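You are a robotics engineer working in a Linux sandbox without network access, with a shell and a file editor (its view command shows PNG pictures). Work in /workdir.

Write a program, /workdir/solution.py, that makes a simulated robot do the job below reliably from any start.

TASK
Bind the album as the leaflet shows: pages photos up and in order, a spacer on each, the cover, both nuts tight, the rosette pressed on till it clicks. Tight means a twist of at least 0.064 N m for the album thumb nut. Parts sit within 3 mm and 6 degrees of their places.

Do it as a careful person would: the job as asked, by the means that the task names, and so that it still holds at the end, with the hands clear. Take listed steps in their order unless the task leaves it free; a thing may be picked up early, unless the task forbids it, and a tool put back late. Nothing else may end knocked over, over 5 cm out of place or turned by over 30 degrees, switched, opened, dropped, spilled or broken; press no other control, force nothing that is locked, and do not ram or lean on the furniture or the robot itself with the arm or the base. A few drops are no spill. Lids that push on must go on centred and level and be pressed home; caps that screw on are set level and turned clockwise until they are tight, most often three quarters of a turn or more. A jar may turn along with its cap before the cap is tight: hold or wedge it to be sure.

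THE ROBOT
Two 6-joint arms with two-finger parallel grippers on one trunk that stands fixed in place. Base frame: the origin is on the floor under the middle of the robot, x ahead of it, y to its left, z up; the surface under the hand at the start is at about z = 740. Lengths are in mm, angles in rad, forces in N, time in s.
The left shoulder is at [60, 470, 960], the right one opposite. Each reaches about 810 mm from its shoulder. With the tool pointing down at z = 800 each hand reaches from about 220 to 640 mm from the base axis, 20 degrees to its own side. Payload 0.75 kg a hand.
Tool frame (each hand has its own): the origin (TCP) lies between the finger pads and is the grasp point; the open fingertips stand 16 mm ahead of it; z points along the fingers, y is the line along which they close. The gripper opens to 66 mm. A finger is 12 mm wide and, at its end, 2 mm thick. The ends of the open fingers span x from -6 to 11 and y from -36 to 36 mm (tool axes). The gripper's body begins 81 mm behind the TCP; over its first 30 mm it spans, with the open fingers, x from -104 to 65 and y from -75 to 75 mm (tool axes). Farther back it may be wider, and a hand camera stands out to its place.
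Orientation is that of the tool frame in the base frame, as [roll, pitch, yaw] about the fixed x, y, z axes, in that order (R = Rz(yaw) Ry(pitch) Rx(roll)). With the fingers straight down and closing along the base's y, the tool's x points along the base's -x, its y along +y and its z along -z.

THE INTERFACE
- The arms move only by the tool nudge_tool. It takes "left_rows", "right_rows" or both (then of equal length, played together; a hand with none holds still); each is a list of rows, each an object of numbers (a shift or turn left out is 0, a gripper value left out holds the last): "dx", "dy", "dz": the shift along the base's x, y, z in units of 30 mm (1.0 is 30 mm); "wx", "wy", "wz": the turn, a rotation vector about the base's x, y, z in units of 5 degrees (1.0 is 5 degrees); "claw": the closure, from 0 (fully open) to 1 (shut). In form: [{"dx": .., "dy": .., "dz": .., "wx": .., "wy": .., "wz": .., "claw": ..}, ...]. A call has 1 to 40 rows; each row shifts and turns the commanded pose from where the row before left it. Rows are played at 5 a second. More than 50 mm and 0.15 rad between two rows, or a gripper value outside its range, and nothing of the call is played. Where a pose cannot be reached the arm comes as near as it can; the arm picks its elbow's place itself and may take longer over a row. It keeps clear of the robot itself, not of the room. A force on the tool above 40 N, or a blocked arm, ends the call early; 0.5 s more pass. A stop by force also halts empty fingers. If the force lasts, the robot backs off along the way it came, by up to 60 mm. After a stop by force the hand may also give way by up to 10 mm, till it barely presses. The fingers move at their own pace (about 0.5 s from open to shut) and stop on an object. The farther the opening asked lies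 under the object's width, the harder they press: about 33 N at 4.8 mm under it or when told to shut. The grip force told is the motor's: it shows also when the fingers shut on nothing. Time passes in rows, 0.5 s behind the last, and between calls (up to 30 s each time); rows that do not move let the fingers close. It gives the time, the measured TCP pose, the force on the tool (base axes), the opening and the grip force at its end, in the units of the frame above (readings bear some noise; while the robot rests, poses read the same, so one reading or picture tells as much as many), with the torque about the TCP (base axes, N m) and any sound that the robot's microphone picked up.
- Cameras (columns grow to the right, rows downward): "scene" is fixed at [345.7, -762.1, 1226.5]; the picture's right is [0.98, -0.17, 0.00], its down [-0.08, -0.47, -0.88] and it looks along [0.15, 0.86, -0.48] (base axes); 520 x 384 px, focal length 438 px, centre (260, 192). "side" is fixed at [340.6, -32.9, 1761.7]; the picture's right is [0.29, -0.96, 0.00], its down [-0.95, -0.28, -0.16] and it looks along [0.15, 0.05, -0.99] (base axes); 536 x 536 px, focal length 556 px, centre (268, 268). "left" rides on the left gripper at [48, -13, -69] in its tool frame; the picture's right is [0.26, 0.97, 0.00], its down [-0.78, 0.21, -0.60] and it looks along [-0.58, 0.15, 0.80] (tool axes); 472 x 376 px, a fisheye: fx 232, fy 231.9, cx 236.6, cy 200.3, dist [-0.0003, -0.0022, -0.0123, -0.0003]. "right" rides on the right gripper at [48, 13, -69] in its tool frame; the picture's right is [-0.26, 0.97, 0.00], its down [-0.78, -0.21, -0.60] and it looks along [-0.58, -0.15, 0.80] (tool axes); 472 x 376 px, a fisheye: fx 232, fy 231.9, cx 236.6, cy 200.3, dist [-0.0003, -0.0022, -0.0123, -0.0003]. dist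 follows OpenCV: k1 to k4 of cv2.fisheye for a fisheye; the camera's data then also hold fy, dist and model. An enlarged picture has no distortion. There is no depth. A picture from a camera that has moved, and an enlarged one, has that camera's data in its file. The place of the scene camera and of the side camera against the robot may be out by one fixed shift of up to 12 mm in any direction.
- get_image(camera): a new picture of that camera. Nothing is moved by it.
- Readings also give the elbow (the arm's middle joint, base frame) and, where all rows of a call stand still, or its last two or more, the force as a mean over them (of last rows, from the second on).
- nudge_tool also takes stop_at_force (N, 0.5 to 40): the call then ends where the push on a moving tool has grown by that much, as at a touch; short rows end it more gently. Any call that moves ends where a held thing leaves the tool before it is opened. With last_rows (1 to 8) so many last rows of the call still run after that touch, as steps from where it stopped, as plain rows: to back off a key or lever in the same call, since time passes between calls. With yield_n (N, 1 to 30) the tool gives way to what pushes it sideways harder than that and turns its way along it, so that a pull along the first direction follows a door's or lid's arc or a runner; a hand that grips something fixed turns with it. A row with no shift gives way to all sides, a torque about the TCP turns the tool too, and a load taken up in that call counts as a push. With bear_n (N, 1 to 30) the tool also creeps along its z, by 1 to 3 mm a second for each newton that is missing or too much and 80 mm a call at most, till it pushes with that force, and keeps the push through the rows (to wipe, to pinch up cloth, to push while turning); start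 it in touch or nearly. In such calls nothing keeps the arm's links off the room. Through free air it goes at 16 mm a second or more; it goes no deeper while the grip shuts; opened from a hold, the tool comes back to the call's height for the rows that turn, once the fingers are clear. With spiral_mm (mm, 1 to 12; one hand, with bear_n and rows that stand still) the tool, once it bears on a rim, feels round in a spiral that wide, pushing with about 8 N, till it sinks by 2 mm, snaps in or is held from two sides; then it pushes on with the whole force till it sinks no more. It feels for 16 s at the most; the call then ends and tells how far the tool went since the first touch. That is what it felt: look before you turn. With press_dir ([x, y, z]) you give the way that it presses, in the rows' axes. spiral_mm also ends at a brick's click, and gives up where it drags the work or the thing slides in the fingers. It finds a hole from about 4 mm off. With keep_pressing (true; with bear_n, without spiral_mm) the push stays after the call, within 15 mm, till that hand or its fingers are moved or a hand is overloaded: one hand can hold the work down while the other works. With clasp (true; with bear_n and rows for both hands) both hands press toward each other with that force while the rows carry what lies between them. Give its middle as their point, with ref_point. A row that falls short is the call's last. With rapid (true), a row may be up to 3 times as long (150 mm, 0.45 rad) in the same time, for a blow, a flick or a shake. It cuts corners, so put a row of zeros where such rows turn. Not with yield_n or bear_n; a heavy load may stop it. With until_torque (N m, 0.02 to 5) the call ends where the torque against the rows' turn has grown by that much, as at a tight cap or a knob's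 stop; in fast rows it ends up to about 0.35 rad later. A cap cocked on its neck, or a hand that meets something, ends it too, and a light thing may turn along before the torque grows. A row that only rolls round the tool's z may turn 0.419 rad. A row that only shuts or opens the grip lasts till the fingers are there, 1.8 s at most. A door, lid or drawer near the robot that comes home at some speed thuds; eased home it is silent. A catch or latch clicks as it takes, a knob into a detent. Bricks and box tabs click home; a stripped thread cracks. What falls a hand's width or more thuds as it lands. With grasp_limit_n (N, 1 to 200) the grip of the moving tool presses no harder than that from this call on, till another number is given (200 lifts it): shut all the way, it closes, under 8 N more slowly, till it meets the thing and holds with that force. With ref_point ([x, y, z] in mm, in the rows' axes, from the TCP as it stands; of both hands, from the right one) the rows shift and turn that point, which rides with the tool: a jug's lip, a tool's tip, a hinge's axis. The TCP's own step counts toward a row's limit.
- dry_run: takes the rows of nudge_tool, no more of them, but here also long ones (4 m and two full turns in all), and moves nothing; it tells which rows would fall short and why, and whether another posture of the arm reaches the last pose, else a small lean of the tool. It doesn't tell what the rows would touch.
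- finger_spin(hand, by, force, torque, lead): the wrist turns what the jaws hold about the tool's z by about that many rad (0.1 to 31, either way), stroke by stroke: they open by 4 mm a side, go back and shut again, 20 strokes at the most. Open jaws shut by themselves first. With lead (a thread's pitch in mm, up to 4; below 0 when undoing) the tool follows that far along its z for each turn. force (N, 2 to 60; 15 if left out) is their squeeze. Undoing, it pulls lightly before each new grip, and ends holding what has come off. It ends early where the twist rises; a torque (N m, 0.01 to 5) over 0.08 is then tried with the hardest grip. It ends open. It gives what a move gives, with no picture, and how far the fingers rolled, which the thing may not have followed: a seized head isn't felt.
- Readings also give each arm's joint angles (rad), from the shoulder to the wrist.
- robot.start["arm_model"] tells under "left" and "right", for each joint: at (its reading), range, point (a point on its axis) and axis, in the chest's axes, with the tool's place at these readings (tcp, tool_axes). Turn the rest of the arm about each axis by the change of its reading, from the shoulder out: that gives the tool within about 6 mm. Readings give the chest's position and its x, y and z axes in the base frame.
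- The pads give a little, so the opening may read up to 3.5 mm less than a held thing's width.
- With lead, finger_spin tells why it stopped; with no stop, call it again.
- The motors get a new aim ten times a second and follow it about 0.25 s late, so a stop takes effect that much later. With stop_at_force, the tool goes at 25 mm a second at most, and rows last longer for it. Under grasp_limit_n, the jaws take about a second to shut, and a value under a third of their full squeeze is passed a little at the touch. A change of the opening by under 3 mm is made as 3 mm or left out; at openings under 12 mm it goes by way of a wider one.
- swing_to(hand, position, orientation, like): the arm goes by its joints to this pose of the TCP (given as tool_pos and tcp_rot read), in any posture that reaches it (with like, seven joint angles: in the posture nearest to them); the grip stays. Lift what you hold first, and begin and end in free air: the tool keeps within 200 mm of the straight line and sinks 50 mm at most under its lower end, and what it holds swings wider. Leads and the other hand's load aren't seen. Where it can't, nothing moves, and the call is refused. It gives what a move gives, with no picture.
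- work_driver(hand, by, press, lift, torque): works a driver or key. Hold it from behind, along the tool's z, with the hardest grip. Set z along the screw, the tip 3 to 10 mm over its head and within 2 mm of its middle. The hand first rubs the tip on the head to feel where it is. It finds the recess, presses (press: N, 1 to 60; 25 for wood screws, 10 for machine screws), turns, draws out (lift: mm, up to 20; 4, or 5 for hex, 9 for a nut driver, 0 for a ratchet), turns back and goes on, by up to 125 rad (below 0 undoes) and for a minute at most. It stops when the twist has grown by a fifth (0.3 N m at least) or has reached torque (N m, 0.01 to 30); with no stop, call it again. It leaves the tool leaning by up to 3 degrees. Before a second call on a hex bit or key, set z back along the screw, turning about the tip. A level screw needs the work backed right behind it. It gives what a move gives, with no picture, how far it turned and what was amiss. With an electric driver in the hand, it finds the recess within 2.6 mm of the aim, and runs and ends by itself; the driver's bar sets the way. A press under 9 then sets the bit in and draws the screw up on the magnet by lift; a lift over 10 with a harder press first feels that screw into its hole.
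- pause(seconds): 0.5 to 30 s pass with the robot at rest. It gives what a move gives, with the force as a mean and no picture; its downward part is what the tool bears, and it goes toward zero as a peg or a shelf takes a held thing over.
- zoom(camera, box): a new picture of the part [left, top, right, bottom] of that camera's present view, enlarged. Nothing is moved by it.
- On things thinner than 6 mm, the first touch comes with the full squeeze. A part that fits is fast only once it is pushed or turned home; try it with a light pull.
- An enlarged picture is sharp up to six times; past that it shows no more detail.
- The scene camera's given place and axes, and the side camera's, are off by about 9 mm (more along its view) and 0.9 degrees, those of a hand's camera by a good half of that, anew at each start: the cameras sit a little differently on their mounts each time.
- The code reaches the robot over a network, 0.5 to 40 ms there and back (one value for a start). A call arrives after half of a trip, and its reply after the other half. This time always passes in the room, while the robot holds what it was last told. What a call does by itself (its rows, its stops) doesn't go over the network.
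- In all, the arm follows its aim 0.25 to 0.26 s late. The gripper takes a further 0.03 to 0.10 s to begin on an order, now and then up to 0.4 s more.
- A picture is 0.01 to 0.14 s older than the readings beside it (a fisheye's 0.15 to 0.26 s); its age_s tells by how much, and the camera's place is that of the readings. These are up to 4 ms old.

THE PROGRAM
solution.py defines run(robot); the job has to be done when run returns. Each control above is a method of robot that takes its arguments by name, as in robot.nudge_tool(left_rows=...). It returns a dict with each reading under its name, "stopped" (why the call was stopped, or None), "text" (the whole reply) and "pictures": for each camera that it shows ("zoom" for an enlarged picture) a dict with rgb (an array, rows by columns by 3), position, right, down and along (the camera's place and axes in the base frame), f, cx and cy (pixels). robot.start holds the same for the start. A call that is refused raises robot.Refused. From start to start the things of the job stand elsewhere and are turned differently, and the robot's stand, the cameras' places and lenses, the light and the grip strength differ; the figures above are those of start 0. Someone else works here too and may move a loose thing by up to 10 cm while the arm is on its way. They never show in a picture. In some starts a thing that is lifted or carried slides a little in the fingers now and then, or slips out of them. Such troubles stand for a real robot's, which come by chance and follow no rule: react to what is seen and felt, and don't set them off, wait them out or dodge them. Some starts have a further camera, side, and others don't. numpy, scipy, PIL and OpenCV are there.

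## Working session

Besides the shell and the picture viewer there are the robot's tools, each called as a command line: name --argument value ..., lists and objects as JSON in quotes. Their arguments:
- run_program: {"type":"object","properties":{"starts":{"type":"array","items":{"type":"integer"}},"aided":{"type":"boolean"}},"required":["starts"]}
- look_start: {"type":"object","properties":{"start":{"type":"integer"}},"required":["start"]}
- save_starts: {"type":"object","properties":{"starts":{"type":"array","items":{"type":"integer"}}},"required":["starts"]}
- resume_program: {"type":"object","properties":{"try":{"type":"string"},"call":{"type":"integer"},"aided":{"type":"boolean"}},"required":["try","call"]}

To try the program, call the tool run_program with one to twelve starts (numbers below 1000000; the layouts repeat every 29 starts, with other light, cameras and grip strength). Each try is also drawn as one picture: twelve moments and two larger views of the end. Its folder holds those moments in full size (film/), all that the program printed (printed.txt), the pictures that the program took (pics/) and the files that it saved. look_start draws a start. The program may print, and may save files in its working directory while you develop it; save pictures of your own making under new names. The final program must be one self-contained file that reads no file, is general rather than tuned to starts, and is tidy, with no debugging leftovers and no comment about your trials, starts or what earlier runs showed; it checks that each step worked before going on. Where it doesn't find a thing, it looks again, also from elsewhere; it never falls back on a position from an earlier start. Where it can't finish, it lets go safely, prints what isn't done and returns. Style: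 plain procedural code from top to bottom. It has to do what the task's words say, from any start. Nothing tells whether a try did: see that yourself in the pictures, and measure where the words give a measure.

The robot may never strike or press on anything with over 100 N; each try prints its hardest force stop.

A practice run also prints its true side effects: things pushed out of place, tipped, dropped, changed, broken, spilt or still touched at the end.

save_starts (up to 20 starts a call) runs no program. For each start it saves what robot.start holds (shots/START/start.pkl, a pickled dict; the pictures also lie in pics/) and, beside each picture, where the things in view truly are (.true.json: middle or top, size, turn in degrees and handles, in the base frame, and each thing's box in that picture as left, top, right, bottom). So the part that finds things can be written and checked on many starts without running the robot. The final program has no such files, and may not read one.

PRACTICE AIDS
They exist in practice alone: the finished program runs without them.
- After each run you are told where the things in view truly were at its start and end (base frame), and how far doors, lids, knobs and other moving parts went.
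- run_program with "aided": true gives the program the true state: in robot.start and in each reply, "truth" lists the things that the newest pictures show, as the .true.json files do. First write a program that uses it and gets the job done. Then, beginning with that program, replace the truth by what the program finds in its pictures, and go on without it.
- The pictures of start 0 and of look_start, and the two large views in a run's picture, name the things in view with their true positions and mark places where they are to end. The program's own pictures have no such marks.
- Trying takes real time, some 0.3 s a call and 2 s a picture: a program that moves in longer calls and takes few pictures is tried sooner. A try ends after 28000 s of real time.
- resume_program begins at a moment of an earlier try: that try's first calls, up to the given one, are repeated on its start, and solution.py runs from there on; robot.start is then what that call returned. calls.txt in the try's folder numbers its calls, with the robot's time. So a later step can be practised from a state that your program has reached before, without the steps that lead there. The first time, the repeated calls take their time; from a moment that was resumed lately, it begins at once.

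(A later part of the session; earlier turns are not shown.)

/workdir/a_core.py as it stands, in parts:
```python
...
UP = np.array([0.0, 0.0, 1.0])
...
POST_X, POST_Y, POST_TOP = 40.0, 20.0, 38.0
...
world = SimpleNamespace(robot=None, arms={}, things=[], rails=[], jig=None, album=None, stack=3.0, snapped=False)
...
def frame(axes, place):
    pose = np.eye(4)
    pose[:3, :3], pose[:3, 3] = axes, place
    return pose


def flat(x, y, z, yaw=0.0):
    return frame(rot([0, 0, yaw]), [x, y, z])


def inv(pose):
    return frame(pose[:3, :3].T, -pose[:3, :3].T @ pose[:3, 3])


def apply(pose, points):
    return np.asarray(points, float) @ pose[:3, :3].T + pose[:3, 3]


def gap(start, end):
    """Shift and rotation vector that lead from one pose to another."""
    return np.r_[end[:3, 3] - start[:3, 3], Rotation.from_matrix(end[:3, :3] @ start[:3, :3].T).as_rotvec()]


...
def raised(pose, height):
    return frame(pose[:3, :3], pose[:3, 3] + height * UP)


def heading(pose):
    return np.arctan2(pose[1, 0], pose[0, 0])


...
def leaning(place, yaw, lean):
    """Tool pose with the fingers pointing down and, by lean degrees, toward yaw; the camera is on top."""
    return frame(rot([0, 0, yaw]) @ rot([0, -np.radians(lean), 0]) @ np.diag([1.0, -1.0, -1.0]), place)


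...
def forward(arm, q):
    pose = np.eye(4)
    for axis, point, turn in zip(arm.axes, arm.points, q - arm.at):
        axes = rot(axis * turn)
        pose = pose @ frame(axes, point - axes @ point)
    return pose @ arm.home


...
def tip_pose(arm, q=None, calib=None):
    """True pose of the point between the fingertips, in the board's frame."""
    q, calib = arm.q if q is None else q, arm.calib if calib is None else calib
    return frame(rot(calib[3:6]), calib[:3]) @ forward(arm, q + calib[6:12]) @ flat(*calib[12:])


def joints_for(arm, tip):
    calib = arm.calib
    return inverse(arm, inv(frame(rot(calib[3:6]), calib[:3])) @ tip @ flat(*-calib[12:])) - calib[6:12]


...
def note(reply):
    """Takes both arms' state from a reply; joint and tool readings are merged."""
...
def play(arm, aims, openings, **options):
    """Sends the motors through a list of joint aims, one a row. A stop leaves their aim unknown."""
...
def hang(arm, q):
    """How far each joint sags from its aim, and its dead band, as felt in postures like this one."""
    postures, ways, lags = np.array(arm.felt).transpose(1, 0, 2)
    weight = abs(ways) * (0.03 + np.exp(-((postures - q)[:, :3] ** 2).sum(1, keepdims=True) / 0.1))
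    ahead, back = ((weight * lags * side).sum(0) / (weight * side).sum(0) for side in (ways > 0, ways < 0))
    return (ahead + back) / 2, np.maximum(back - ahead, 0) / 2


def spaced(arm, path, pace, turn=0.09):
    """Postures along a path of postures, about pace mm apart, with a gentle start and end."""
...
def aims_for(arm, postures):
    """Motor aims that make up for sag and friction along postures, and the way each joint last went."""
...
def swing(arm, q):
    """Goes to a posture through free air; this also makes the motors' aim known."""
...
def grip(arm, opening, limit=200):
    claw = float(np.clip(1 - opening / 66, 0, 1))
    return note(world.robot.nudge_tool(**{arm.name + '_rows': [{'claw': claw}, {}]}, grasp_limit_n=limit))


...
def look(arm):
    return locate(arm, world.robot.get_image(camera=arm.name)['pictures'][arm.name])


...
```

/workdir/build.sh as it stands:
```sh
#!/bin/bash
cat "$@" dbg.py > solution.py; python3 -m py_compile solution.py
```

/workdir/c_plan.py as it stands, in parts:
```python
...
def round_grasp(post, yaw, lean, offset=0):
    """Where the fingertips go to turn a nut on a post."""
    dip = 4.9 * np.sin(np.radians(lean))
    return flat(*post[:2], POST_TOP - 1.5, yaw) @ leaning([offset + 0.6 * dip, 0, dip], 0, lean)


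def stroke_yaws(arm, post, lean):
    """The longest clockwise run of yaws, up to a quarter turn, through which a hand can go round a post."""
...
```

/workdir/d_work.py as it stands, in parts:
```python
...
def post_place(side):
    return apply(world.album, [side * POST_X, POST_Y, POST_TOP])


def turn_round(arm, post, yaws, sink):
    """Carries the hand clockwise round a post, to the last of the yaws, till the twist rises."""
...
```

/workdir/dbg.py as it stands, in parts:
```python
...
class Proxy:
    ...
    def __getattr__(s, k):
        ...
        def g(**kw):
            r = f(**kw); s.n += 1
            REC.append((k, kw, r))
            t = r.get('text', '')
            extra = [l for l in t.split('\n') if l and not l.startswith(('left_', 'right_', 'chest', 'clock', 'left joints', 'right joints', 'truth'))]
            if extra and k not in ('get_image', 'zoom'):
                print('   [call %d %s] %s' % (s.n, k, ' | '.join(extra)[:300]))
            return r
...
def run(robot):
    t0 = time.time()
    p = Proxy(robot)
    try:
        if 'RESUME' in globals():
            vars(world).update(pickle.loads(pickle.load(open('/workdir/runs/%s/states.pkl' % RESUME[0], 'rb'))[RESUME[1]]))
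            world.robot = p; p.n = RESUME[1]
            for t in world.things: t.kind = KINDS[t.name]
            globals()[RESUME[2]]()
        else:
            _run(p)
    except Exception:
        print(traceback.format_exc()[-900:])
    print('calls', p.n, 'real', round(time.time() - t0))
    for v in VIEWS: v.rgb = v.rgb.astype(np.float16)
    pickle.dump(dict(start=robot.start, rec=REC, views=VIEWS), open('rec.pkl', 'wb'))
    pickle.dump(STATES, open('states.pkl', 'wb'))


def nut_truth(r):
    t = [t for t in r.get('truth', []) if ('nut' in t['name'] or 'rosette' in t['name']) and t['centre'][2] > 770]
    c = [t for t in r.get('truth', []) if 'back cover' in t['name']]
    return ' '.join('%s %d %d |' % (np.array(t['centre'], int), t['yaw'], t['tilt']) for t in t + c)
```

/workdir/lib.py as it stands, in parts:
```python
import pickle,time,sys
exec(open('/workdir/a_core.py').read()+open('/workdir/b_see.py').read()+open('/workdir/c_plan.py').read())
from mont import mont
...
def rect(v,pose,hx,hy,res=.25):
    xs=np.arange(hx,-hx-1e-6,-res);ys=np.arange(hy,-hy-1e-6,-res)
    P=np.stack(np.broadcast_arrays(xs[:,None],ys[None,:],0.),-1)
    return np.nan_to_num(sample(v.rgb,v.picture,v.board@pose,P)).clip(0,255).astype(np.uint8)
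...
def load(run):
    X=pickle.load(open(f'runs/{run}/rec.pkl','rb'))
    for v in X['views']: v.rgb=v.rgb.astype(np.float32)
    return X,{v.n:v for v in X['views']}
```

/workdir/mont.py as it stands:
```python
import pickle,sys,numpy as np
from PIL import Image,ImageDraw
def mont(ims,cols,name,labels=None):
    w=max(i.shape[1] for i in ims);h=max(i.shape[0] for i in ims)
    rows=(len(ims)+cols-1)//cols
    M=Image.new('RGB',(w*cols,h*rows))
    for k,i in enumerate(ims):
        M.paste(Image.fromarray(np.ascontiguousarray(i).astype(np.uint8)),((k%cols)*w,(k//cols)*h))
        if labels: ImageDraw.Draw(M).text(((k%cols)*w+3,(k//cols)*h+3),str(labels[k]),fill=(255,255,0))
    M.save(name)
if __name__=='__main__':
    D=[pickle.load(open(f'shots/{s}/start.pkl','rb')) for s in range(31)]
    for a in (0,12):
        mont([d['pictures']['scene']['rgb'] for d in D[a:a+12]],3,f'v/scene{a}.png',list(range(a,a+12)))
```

```bash
cd /workdir; cut -c1-200 runs/030_start1/printed.txt | head -75
```

```text
  plan front cover 5.6 right (39, -34, 0) 1.0 None
  sight front cover 1.0 [  0.4   1.4  -0.2   2.1   4.6 -11. ]
  pick front cover [  0.2   0.7   0.6 -12.1  11.7  -1.3] [  0.2  -0.3   0.7 -13.1   9.7  -9.9] 57.3
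  hold 0.8 [ -0.6   0.1   0.4  -7.4 -19.3   1.8] 57.3
  above [ 0.9 -0.3  9.2  0.4 -3.  -3.2]
  hold 0.52 [ 0.1  0.1 -0.3 -7.   7.4  0.7] 57.3
  release [-0.4 -0.1  4.5  1.  -4.7 -1.5]
  plan front cover 5.7 right (39, -34, 0) 0.0 None
  sight front cover 1.0 [-0.2  0.8  0.   2.1  5.6 -8.2]
  pick front cover [-0.   0.9 -0.5 -6.2  4.8 -3. ] [-0.9  1.  -1.4 -4.6  9.5 -3.2] 57.3
  hold 0.83 [ -1.1   0.4   0.3 -10.6  10.1   6.3] 57.3
  above [ 0.5 -1.3  6.7 -4.6 -2.6 -1.6]
  hold 0.99 [ 1.3  0.  -0.9  3.3  7.   3. ] 57.3
  hold 0.99 [ 0.   0.  -0.2  0.5 -1.1 -0.5] 57.3
  in [ 1.2  1.  -0.8 10.  -5.3 -0.1]
  hold 1.0 [-0.   0.   0.   0.5 -0.7  0.6] 57.3
  above [ 0.8 -1.5  7.3 -1.9  1.  -3.8]
  hold 0.98 [ 0.  -0.   0.  -0.9  0.8 -0.4] 57.3
  hold 0.99 [ 0.1  0.1 -0.3 -3.  -0.6  0.1] 57.3
  in [ 0.4  0.1 -7.9 -1.3 -5.5  3.5]
  release [-0.7 -0.1  2.6  0.9  0.7 -1.4]
  posts 0.73 0.5 [[39.4, 19.2], [-40.4, 18.0]]
  seated 0.89 [-0.6 -0.1  0.1  2.8  0.9  2.9]
CHECKPOINT stack_up front cover call 317
  plan nut 2.6 left (31, 0, 0) -15.0 None
  sight nut 1.0 [ 0.6 -1.  -1.8  1.8 -0.7 -0. ]
  pick nut [-0.7 -0.8  1.3  2.4  1.3 -0.1] [-0.7  0.3  0.3  5.3  0.8  1.7] 17.6
  hold 0.72 [ 0.5  0.1  0.  -0.1 -0.5  0. ] 17.2
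  post 0.91 [ 0.  -0.2  0. ]
  above [ 1.   1.   4.8 -1.6  1.2  1.4]
  hold 0.67 [ 0.   0.1  0.  -0.  -0.4  0. ] 17.2
  hold 0.8 [ 0.5 -0.1 -0.   0.2 -0.6 -0. ] 17.2
  in [ 0.3  0.3 -3.1  3.  -1.5 -0.1]
   [call 334 nudge_tool] stopped in row 6 (left hand): the torque grew by the amount asked; the commanded pose is now the measured one
   turn -90.0 [   0.    2.    5.   -2.    2. 1365.] 17.2 0.1 778.9 [465  70 791] 27 0 | [505  50 767] -90 0 |
  hold 0.9 [ 0.  -0.  -0.   0.1 -0.5 -0. ] 17.2
  started [ 1.2 -0.6 -3.1]
CHECKPOINT started call 335
  shut 0 [ 1. -2. -2. -7. -1.  3.]   turn -90.0 [-1.  1. -0.  5.  0. -3.] 17.2 0.03 789.0 [466  69 788] -51 0 | [506  49 765] -90 0 |
  shut 1 [ 1. -3. -1. -9. -1.  5.]   turn -91.0 [-2.  1.  0.  7. -1.  3.] 17.2 0.02 800.7 [466  69 788] -140 0 | [506  49 765] -90 0 |
  shut 2 [ 1. -2. -2. -6. -1.  3.]   turn -90.0 [-1.  0. -1.  4. -1.  0.] 17.2 -0.0 815.2 [466  69 788] 130 0 | [506  49 765] -90 0 |
  shut 3 [ 1. -3. -2. -7.  3.  5.]   turn -90.0 [-1.  1. -0.  5.  3. -3.] 17.2 0.04 830.2 [466  69 788] 41 0 | [506  49 765] -90 0 |
  shut 4 [ 1. -2. -2. -7. -2.  5.]   turn -90.0 [-1.  1. -0.  5.  2. -4.] 17.2 0.04 845.1 [466  69 787] -50 0 | [506  49 765] -90 0 |
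  shut 5 [ 1. -2. -2. -3.  0.  6.]   turn -90.0 [-1.  0. -1.  5.  1.  3.] 17.2 0.05 860.4 [466  69 787] -139 0 | [506  49 765] -90 0 |
  shut 6 [ 1. -3. -2. -6.  0.  7.]   turn -91.0 [-0.  0. -1.  6. -3.  3.] 17.2 0.01 871.5 [466  69 787] 130 0 | [506  49 765] -90 0 |
  shut 7 [  2.  -2.  -1. -10.  -3.   7.]   turn -91.0 [-2.  1.  0.  5.  4.  4.] 17.2 0.01 888.3 [466  69 787] 41 0 | [506  49 765] -90 0 |
  shut 8 [ 1. -2. -0. -9. -6. -0.]   turn -90.0 [-1.  1.  0.  4.  0.  4.] 17.2 0.01 899.9 [466  69 787] -50 0 | [506  49 765] -90 0 |
  shut 9 [ 2. -2. -1. -6. -5.  4.]   turn -90.0 [-1.  1.  0.  4. -1.  4.] 17.2 0.06 914.3 [466  69 786] -139 0 | [506  49 765] -90 0 |
  shut 10 [ 2. -2. -1. -6. -5.  3.]   turn -90.0 [-1.  1.  0.  7.  3. -2.] 17.2 -0.04 925.4 [466  69 786] 131 0 | [506  49 765] -90 0 |
  shut 11 [  2.  -2.  -1.  -3. -10.   1.]   turn -90.0 [-1.  1.  0.  7.  1. -2.] 17.2 0.03 936.4 [466  69 786] 41 0 | [506  49 765] -90 0 |
  shut 12 [ 2. -2. -1. -4. -3.  6.]   turn -91.0 [-0.  0.  0.  6.  3. -7.] 17.2 0.05 951.7 [466  69 786] -50 0 | [506  49 765] -90 0 |
  shut 13 [ 3. -2. -1. -5. -6.  3.]   turn -90.0 [ 1. -0. -1.  4. -2. -2.] 17.2 0.06 967.9 [467  69 785] -140 0 | [507  49 765] -90 0 |
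  shut 14 [ 3. -2. -1. -6. -1.  7.]   turn -91.0 [ 0. -0. -0.  6. -2.  3.] 17.2 0.04 980.9 [467  68 785] 131 0 | [507  49 765] -90 0 |
  shut 15 [ 2. -2. -0. -8. -8. -1.]   turn -90.0 [-1.  1.  1.  5.  2. -1.] 17.2 0.02 995.1 [467  68 785] 40 0 | [507  48 765] -90 0 |
  shut 16 [  2.  -3.  -0. -11.  -6.   3.]   turn -91.0 [-1.  1.  0.  3.  1.  3.] 17.2 0.07 1010.6 [467  68 785] -50 0 | [507  48 765] -90 0 |
  shut 17 [  2.  -2.  -0. -10.  -4.   4.]   turn -91.0 [-1.  0. -0.  5. -1. -1.] 17.2 0.04 1022.1 [467  68 785] -140 0 | [507  48 765] -90 0 |
  shut 18 [ 2. -3. -1. -9. -5.  5.]   turn -91.0 [-0.  0.  0.  6. -0.  4.] 17.2 0.07 1033.5 [467  68 785] 131 0 | [507  48 765] -90 0 |
  shut 19 [ 2. -2. -1. -6. -4.  5.]   turn -90.0 [-1.  0. -1.  5. -0. -5.] 17.2 0.05 1044.6 [467  68 784] 40 0 | [507  48 765] -90 0 |
  shut 20 [ 2. -3. -2. -6. -4.  3.]   turn -90.0 [-1. -0.  0.  2. -0.  1.] 17.2 0.06 1059.5 [467  68 784] -49 0 | [507  48 765] -90 0 |
  shut 21 [ 2. -3. -2. -4. -6.  1.]   turn -90.0 [ 0. -0. -0.  4. -2. -2.] 17.2 0.05 1074.5 [467  68 784] -140 0 | [507  48 765] -90 0 |
  shut 22 [ 2. -3. -2. -5. -3.  7.]   turn -91.0 [ 0. -1. -0.  3. -4.  4.] 17.2 0.01 1090.2 [467  68 784] 131 0 | [507  48 765] -90 0 |
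  shut 23 [  3.  -2.   0. -11.  -5.   5.]   turn -91.0 [-1.  0.  0.  2.  1.  2.] 17.2 -0.09 1103.5 [467  68 784] 59 0 | [507  48 765] -90 0 |
  shut 24 [ 2. -2. -2. -9.  2.  4.]   turn -90.0 [ 1. -0.  0. -3. -1.  4.] 17.6 0.04 1119.4 [467  69 784] 55 0 | [507  49 765] -90 0 |
  shut 25 [  3.  -2.  -1. -10.  -9.   2.]   [call 395 nudge_tool] stopped in row 11 (left hand): the held thing left the tool; the commanded pose is now the measured one
   turn -91.0 [  -2.   -3.    7.   -9.   -0. 1053.] 2.0 -0.01 1127.7 [467  68 783] 56 0 | [507  48 765] -90 0 |
CHECKPOINT screw_on nut call 395
TEST 0.1 12
  shut 0 [ 2. -1. -0. -9. -7.  4.]   [call 399 nudge_tool] stopped in row 11 (left hand): the held thing left the tool; the commanded pose is now the measured one
   turn -91.0 [  -2.   -2.    7.  -10.   -0. 1045.] 0.0 0.04 1135.8 [467  69 783] 56 0 | [507  49 765] -90 0 |
CHECKPOINT test call 399
TEST 5 12
  shut 0 [  2.  -2.  -1. -10. -10.   3.]   [call 403 nudge_tool] stopped in row 11 (left hand): the held thing left the tool; the commanded pose is now the measured one
   turn -91.0 [  -2.   -2.    7.   -7.   -2. 1042.] 0.4 0.02 1143.6 [467  68 783] 56 0 | [507  49 765] -90 0 |
CHECKPOINT test call 403
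TEST 5 12
```

```bash
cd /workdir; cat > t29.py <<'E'
from lib import *
from PIL import Image
ims=[]
for run,nuts in (('030_start1',[(-115,-91,0)]),('029_start5',[(-111,-111,0)]),('021_start5',[(-111,-111,0)])):
  X,V=load(run)
  for n,v in V.items():
    for p in nuts:
        c=inv(v.board)[:3,3]; d=np.array(p)+[0,0,6]-c; D=np.linalg.norm(d); el=np.degrees(np.arcsin(-d[2]/D))
        if D<190 and el<50:
            z=d/D; y=np.cross(UP,z); y/=np.linalg.norm(y); x=np.cross(y,z)*-1
            P=frame(np.c_[x,y,np.cross(x,y)],np.array(p)+[0,0,6])
            I=rect(v,P,16,16,.125)
            if I.mean()>40: ims.append((D,I)); print(run,n,round(D),round(el))
ims=[i for _,i in sorted(ims,key=lambda a:a[0])][:8]
W=4
while len(ims)%W: ims.append(0*ims[0])
Image.fromarray(np.vstack([np.hstack(ims[i:i+W]) for i in range(0,len(ims),W)])).save('v/a.png')
E
python3 t29.py | tr '\n' ';'; tail -22 runs/030_start1/calls.txt | cut -c1-100; ls runs/030_start1/film
```

```text
021_start5 57 189 50;021_start5 61 171 45;021_start5 91 155 50;021_start5 104 174 46;021_start5 149 172 46;021_start5 183 175 46;021_start5 217 173 46;403 1143.6 s nudge_tool
404 1144.7 s nudge_tool
405 1145.5 s swing_to
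406 1148.8 s nudge_tool
407 1151.4 s nudge_tool
408 1152.5 s nudge_tool
409 1153.2 s swing_to
410 1156.4 s nudge_tool
411 1158.8 s nudge_tool
412 1159.9 s nudge_tool
413 1160.6 s swing_to
414 1163.1 s nudge_tool
415 1166.7 s nudge_tool
416 1167.8 s nudge_tool
417 1168.6 s swing_to
418 1171.5 s nudge_tool
419 1173.2 s nudge_tool
420 1174.3 s nudge_tool
421 1175.0 s swing_to
422 1177.0 s nudge_tool
423 1179.7 s nudge_tool
424 1180.8 s nudge_tool
00_657s.png
01_692s.png
02_732s.png
03_771s.png
04_815s.png
05_860s.png
06_906s.png
07_958s.png
08_1011s.png
09_1066s.png
10_1125s.png
11_1181s.png
```

View /workdir/runs/030_start1/film.png

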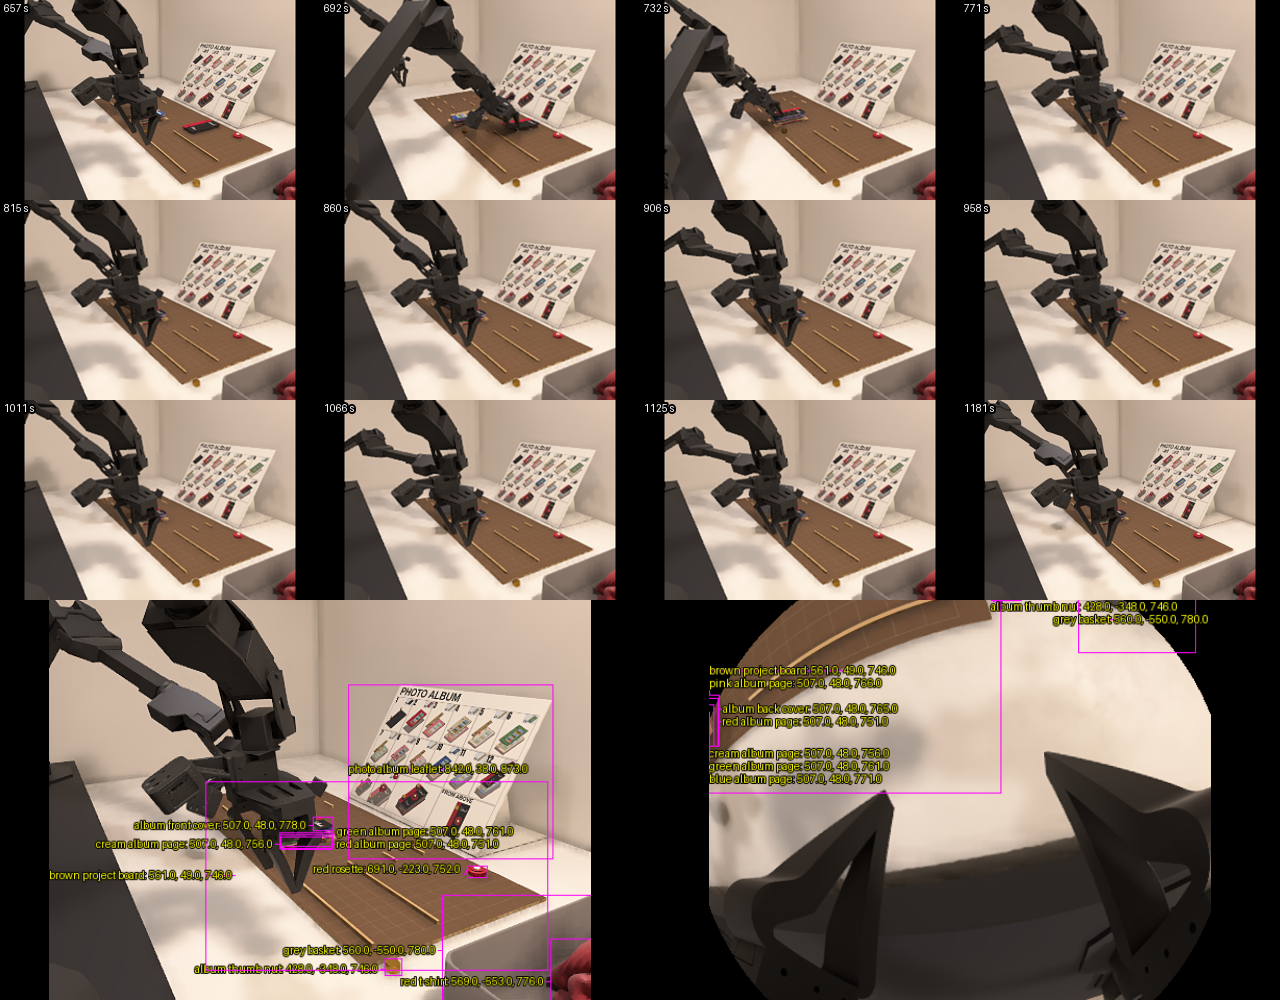

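```bash
cd /workdir; python3 - <<'E'
from PIL import Image
import numpy as np, json, glob
a=Image.open('v/a.png'); print(a.size)
ims=[]
for s in range(0,29):
    T=json.load(open(glob.glob(f'shots/{s}/pics/*scene.true.json')[0]))
    I=Image.open(glob.glob(f'shots/{s}/pics/*scene.png')[0])
    L=T if isinstance(T,list) else T.get('things',T)
    for t in L:
        if 'nut' in t['name'] and t['box'][2]-t['box'][0]>=13:
            b=t['box']; cx,cy=(b[0]+b[2])//2,(b[1]+b[3])//2
            ims.append((b[2]-b[0],I.crop((cx-12,cy-12,cx+12,cy+12)).resize((256,256),Image.BICUBIC)))
ims=[i for _,i in sorted(ims,key=lambda a:-a[0])][:4]
out=Image.new('RGB',(a.size[0],a.size[1]+256)); out.paste(a,(0,0))
for k,i in enumerate(ims): out.paste(i,(k*257,a.size[1]))
out.save('v/b.png')
E
```

```text
(1028, 514)Traceback (most recent call last):
  File "<stdin>", line 10, in <module>
KeyError: 'box'
```

View /workdir/v/b.png

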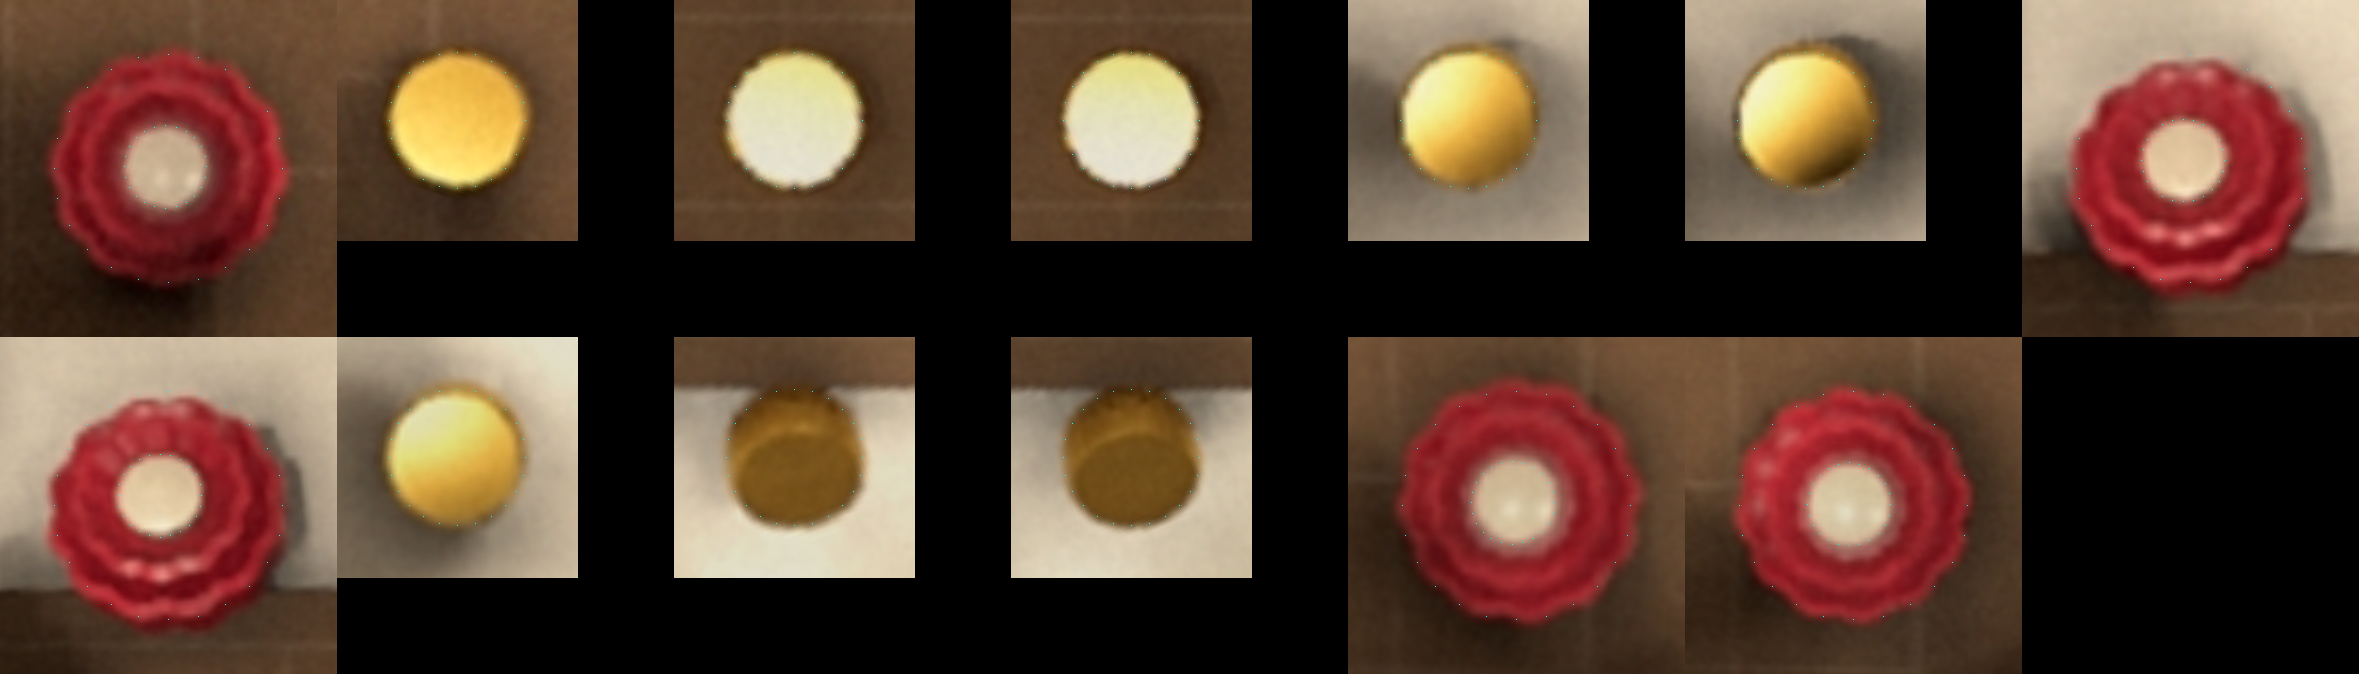

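```bash
cd /workdir; python3 - <<'E'
s=open('c_plan.py').read()
s=s.replace("return flat(*post[:2], POST_TOP - 1.5, yaw) @ leaning([offset + 0.6 * dip, 0, dip], 0, lean)","return flat(*post[:2], POST_TOP - 3.5, yaw) @ leaning([offset + 1.2 * dip, 0, dip], 0, lean)")
open('c_plan.py','w').write(s)
s=open('dbg.py').read()
s=s.replace("'rb'))[RESUME[1]]))","'rb'))[RESUME[3] if len(RESUME) > 3 else RESUME[1]]))")
s=s.replace("            globals()[RESUME[2]]()","            if len(RESUME) > 3:\n                note(robot.start)\n                for a in world.arms.values(): a.sure = False; a.aim = a.q - hang(a, a.q)[0]\n            globals()[RESUME[2]]()")
s=s.replace("if extra and k not in ('get_image', 'zoom'):","extra = [l for l in extra if not l.startswith('stops so far')]\n            if extra and k not in ('get_image', 'zoom'):")
open('dbg.py','w').write(s)
E
cat > e2.py <<'E'


def regrip(arm, post, yaws, lean, squeeze):
    if not arm.sure:
        grip(arm, 28)
        swing(arm, arm.q - hang(arm, arm.q)[0])
    back = [joints_for(arm, round_grasp(post, yaw, lean)) for yaw in yaws[::-1] if yaw > heading(tip_pose(arm))]
    aims = [arm.aim] + aims_for(arm, spaced(arm, [arm.q] + back, 30, 0.14))[0]
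    r = play(arm, aims + aims[-1:] * 2, [28] * (len(aims) + 1) + [0], grasp_limit_n=squeeze)
    print('shut', squeeze, (gap(round_grasp(post, yaws[0], lean), tip_pose(arm)) * K).round(0), r['left_grasp_force'], tq(arm, r), nut_truth(r))


def tq(arm, r):
    t = np.array(r[arm.name + '_torque'])
    return '%.2f %.2f lag %.0f' % (t @ forward(arm, arm.q)[:3, 2], t[2], (arm.aim - arm.q)[5] * 1000)


def steps(arm, post, total, step):
    tip = tip_pose(arm)
    tip = tip @ flat(0, apply(inv(tip), post)[1], 0)
    path = [joints_for(arm, flat(*post, -np.radians(t)) @ flat(*-post) @ raised(tip, -1)) for t in np.arange(step / 3, total + 0.1, step / 3)]
    aims = aims_for(arm, path)[0]
    for k in range(0, len(aims), 3):
        r = play(arm, aims[k:k + 3], [None] * 3)
        print(' ', round((k + 3) * step / 3), (gap(tip_pose(arm, path[k + 2]), tip_pose(arm))[:3]).round(0), arm.opening, r['left_grasp_force'], tq(arm, r), nut_truth(r))
        if r['stopped']: break


def nut_test():
    arm, post = world.arms['left'], post_place(-1)
    v = look(arm)
    yaws = stroke_yaws(arm, post, 31)
    regrip(arm, post, yaws, 31, 12)
    steps(arm, post, 90, 6)
    regrip(arm, post, yaws, 31, 20)
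    steps(arm, post, 32, 4)
    regrip(arm, post, yaws, 31, 200)
    steps(arm, post, 32, 4)
    for squeeze, twist in ((20, 0.1), (20, 0.06), (20, 5), (12, 0.06), (12, 0.04)):
        world.twist = twist
        regrip(arm, post, yaws, 31, squeeze)
        turn_round(arm, post, yaws, 1)


RESUME = ('030_start1', 387, 'nut_test', 335)
E
./build.sh a_core.py b_see.py c_plan.py d_work.py e2.py
```

```text
(no output)
```

resume_program --try "030_start1" --call 387 --aided true

```text
start 1: the program ran to its end; ended at 1242 s after 49 calls; force stops 0; side effects: alb nut0 is still touched; picture: runs/031_start1/film.png
truly, at the start (base frame, mm): red album page middle [635.0, 295.0, 755.0], turned -90.0 degrees; spacer strip middle [480.0, -100.0, 754.0], turned -90.0 degrees; cream album page middle [480.0, 205.0, 755.0], turned -90.0 degrees; spacer strip middle [480.0, -148.0, 754.0], turned -90.0 degrees; green album page middle [480.0, 385.0, 755.0], turned -90.0 degrees; spacer strip middle [480.0, -196.0, 754.0], turned -90.0 degrees; pink album page middle [635.0, 205.0, 755.0], turned -90.0 degrees; spacer strip middle [480.0, -244.0, 754.0], turned -90.0 degrees; blue album page middle [480.0, 295.0, 755.0], turned -90.0 degrees; spacer strip middle [480.0, -292.0, 754.0], turned -90.0 degrees; album front cover middle [635.0, -105.0, 757.0], turned -90.0 degrees; album thumb nut middle [445.0, -41.0, 752.0], turned -41.0 degrees; album thumb nut middle [428.0, -348.0, 746.0], turned -21.0 degrees; red rosette middle [690.0, -222.0, 752.0], turned -56.0 degrees; album back cover middle [505.0, 50.0, 765.0], turned -90.0 degrees; brown project board middle [560.0, 50.0, 746.0], turned -90.0 degrees
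truly, at the end (base frame, mm): red album page middle [506.0, 49.0, 752.0], turned -90.0 degrees; spacer strip middle [506.0, 69.0, 752.0], turned -90.0 degrees; cream album page middle [506.0, 49.0, 757.0], turned -90.0 degrees; spacer strip middle [506.0, 69.0, 757.0], turned -90.0 degrees; green album page middle [506.0, 49.0, 761.0], turned -90.0 degrees; spacer strip middle [506.0, 69.0, 762.0], turned -90.0 degrees; pink album page middle [506.0, 50.0, 766.0], turned -90.0 degrees; spacer strip middle [506.0, 70.0, 767.0], turned -90.0 degrees; blue album page middle [506.0, 50.0, 771.0], turned -90.0 degrees; spacer strip middle [506.0, 70.0, 772.0], turned -90.0 degrees; album front cover middle [502.0, 43.0, 778.0], turned -100.0 degrees; album thumb nut middle [466.0, 70.0, 784.0], turned 43.0 degrees; album thumb nut middle [428.0, -348.0, 746.0], turned -21.0 degrees; red rosette middle [690.0, -223.0, 752.0], turned -56.0 degrees; album back cover middle [506.0, 49.0, 765.0], turned -90.0 degrees; brown project board middle [560.0, 49.0, 746.0], turned -90.0 degrees
 -1.  1.] 16.8 19.8 -0.08 0.17 lag -6 [466  70 784] 48 1 | [506  50 765] -90 1 |
  24 [ 2. -1.  1.] 16.8 19.1 -0.13 0.25 lag -12 [466  70 784] 46 1 | [506  49 765] -90 1 |
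  28 [ 2. -1.  0.] 16.8 20.0 -0.07 0.18 lag -9 [466  70 784] 42 1 | [506  49 765] -90 1 |
  32 [ 1. -1.  0.] 16.8 19.7 -0.12 0.24 lag -11 [466  70 784] 39 1 | [506  49 765] -90 1 |
shut 200 [  1.  -3.   0. -13.   0.  -1.] 32.9 0.04 -0.16 lag 7 [465  71 785] 39 2 | [505  50 766] -90 2 |
  4 [ 2. -1.  1.] 16.8 32.2 -0.11 0.22 lag -13 [465  71 785] 36 2 | [505  50 766] -90 2 |
  8 [ 2. -1.  1.] 16.8 33.2 -0.14 0.02 lag -13 [465  71 785] 32 2 | [505  50 766] -90 2 |
  12 [ 2. -1.  1.] 16.8 33.2 -0.13 0.22 lag -14 [465  71 785] 28 2 | [505  50 766] -90 2 |
  16 [ 1. -1.  1.] 16.8 32.9 -0.14 0.22 lag -8 [465  71 785] 24 2 | [505  50 766] -90 1 |
  20 [ 1. -1.  0.] 16.8 33.5 -0.17 0.29 lag -10 [465  71 784] 21 1 | [505  50 765] -91 1 |
  24 [ 1. -2.  0.] 16.8 32.9 -0.14 0.26 lag -8 [465  70 784] 17 1 | [505  50 765] -91 1 |
  28 [ 1. -2.  0.] 16.8 33.2 -0.24 0.37 lag -14 [465  70 784] 14 1 | [505  49 765] -91 0 |
  32 [ 1. -2.  0.] 16.8 33.3 -0.01 0.13 lag 3 [466  69 784] 9 0 | [506  49 765] -90 0 |
shut 20 [  1.  -3.  -0. -11.  -1.   1.] 18.6 0.05 -0.07 lag 7 [465  71 784] 8 2 | [505  50 765] -90 2 |
   turn -90.0 [-1.  0. -0. 14.  7.  5.] 16.8 0.06 1188.2 [466  69 784] -81 0 | [506  49 765] -90 0 |
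shut 20 [  1.  -3.   0. -12.  -0.   6.] 18.1 -0.05 -0.10 lag 6 [465  71 784] -82 1 | [505  50 765] -90 1 |
   [call 428 nudge_tool] stopped in row 24 (left hand): the torque grew by the amount asked; the commanded pose is now the measured one
   turn -91.0 [-1.  1. -0. 10.  3.  7.] 16.8 -0.05 1202.6 [466  69 784] -171 0 | [506  49 765] -90 0 |
shut 20 [ 1. -2.  0. -9. -2.  3.] 18.2 -0.02 -0.11 lag 3 [465  71 784] -172 3 | [505  50 767] -90 3 |
   turn -90.0 [-1.  1. -0.  6.  1. -0.] 16.8 -0.01 1215.3 [466  69 784] 98 1 | [506  49 765] -90 0 |
shut 12 [  2.  -2.  -1. -10.  -7.   1.] 9.8 0.01 0.06 lag 1 [465  70 784] 99 1 | [505  50 765] -90 1 |
   turn -90.0 [ 0.  0.  1. -3.  2.  5.] 17.2 -0.01 1227.6 [466  70 784] 43 0 | [506  49 765] -91 0 |
shut 12 [  2.  -2.  -1. -13. -10.   3.] 9.7 -0.04 -0.07 lag -5 [465  70 783] 44 1 | [505  50 765] -90 1 |
   [call 436 nudge_tool] stopped in row 22 (left hand): the torque grew by the amount asked; the commanded pose is now the measured one
   turn -91.0 [ 1. -0.  1. -1. -1. 47.] 17.2 -0.02 1241.9 [466  70 784] 43 0 | [506  49 765] -90 0 |
calls 436 real 593
```

```bash
cd /workdir; cut -c1-200 runs/031_start1/printed.txt | head -28
```

```text
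shut 12 [  3.  -3.  -1. -14. -10.  -3.] 10.4 0.01 0.03 lag -1 [466  70 784] 55 1 | [506  50 765] -90 1 |
  6 [ 3. -1.  1.] 17.6 9.3 -0.02 0.11 lag -7 [466  70 785] 55 2 | [506  50 766] -90 2 |
  12 [ 3. -1.  1.] 17.2 8.9 -0.03 0.10 lag -9 [466  71 785] 54 2 | [506  50 766] -90 2 |
  18 [ 3. -0.  1.] 17.2 10.0 -0.12 0.22 lag -12 [465  71 785] 53 2 | [506  50 766] -90 2 |
  24 [ 3. -0.  1.] 17.2 10.0 -0.12 0.22 lag -10 [465  71 785] 52 2 | [506  50 766] -90 2 |
  30 [ 2. -0.  1.] 17.6 10.6 -0.09 0.19 lag -13 [466  71 785] 52 2 | [506  50 766] -90 2 |
  36 [ 1. -1.  1.] 17.6 10.4 0.01 0.11 lag -2 [466  70 784] 52 1 | [506  50 765] -90 1 |
  42 [ 0. -2.  1.] 17.2 10.1 -0.04 0.15 lag -12 [466  70 784] 52 0 | [506  49 765] -90 0 |
  48 [-0. -2.  1.] 17.2 9.8 -0.11 0.23 lag -11 [466  69 784] 51 0 | [506  49 765] -90 0 |
  54 [-0. -1.  1.] 17.2 10.1 -0.17 0.26 lag -20 [466  69 784] 50 0 | [506  49 765] -90 0 |
  60 [ 0. -1.  1.] 17.6 11.1 -0.04 0.16 lag -5 [466  69 784] 50 0 | [506  49 765] -90 0 |
  66 [ 0. -1.  1.] 17.6 11.3 0.01 0.13 lag -13 [466  69 784] 49 0 | [506  49 765] -90 0 |
  72 [ 0. -1.  1.] 17.6 10.8 0.04 0.07 lag -8 [466  69 784] 49 0 | [506  49 765] -90 0 |
  78 [ 0. -1.  1.] 17.2 9.8 0.04 0.09 lag -4 [467  69 784] 50 0 | [506  49 765] -90 0 |
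  84 [ 1. -0.  0.] 17.2 9.9 -0.04 0.14 lag 1 [467  69 784] 49 0 | [506  49 765] -90 0 |
  90 [1. 0. 1.] 17.6 11.1 0.04 0.04 lag -4 [467  69 784] 49 0 | [506  49 765] -90 0 |
shut 20 [  2.  -2.   1. -11.  -0.   3.] 18.0 -0.02 -0.09 lag 10 [465  71 785] 49 2 | [505  50 766] -90 2 |
  4 [ 3. -0.  1.] 17.2 18.2 -0.10 0.17 lag -13 [466  71 785] 49 3 | [506  50 766] -90 3 |
  8 [ 3. -0.  1.] 17.2 17.6 -0.07 0.16 lag -12 [466  71 785] 49 3 | [506  50 766] -90 3 |
  12 [ 3. -0.  1.] 17.2 17.9 -0.06 0.14 lag -4 [466  71 785] 49 3 | [506  50 766] -90 3 |
  16 [ 2. -1.  1.] 17.2 16.7 -0.05 0.09 lag -4 [466  71 785] 49 2 | [506  50 766] -90 2 |
  20 [ 2. -1.  1.] 16.8 19.8 -0.08 0.17 lag -6 [466  70 784] 48 1 | [506  50 765] -90 1 |
  24 [ 2. -1.  1.] 16.8 19.1 -0.13 0.25 lag -12 [466  70 784] 46 1 | [506  49 765] -90 1 |
  28 [ 2. -1.  0.] 16.8 20.0 -0.07 0.18 lag -9 [466  70 784] 42 1 | [506  49 765] -90 1 |
  32 [ 1. -1.  0.] 16.8 19.7 -0.12 0.24 lag -11 [466  70 784] 39 1 | [506  49 765] -90 1 |
shut 200 [  1.  -3.   0. -13.   0.  -1.] 32.9 0.04 -0.16 lag 7 [465  71 785] 39 2 | [505  50 766] -90 2 |
  4 [ 2. -1.  1.] 16.8 32.2 -0.11 0.22 lag -13 [465  71 785] 36 2 | [505  50 766] -90 2 |
  8 [ 2. -1.  1.] 16.8 33.2 -0.14 0.02 lag -13 [465  71 785] 32 2 | [505  50 766] -90 2 |
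```

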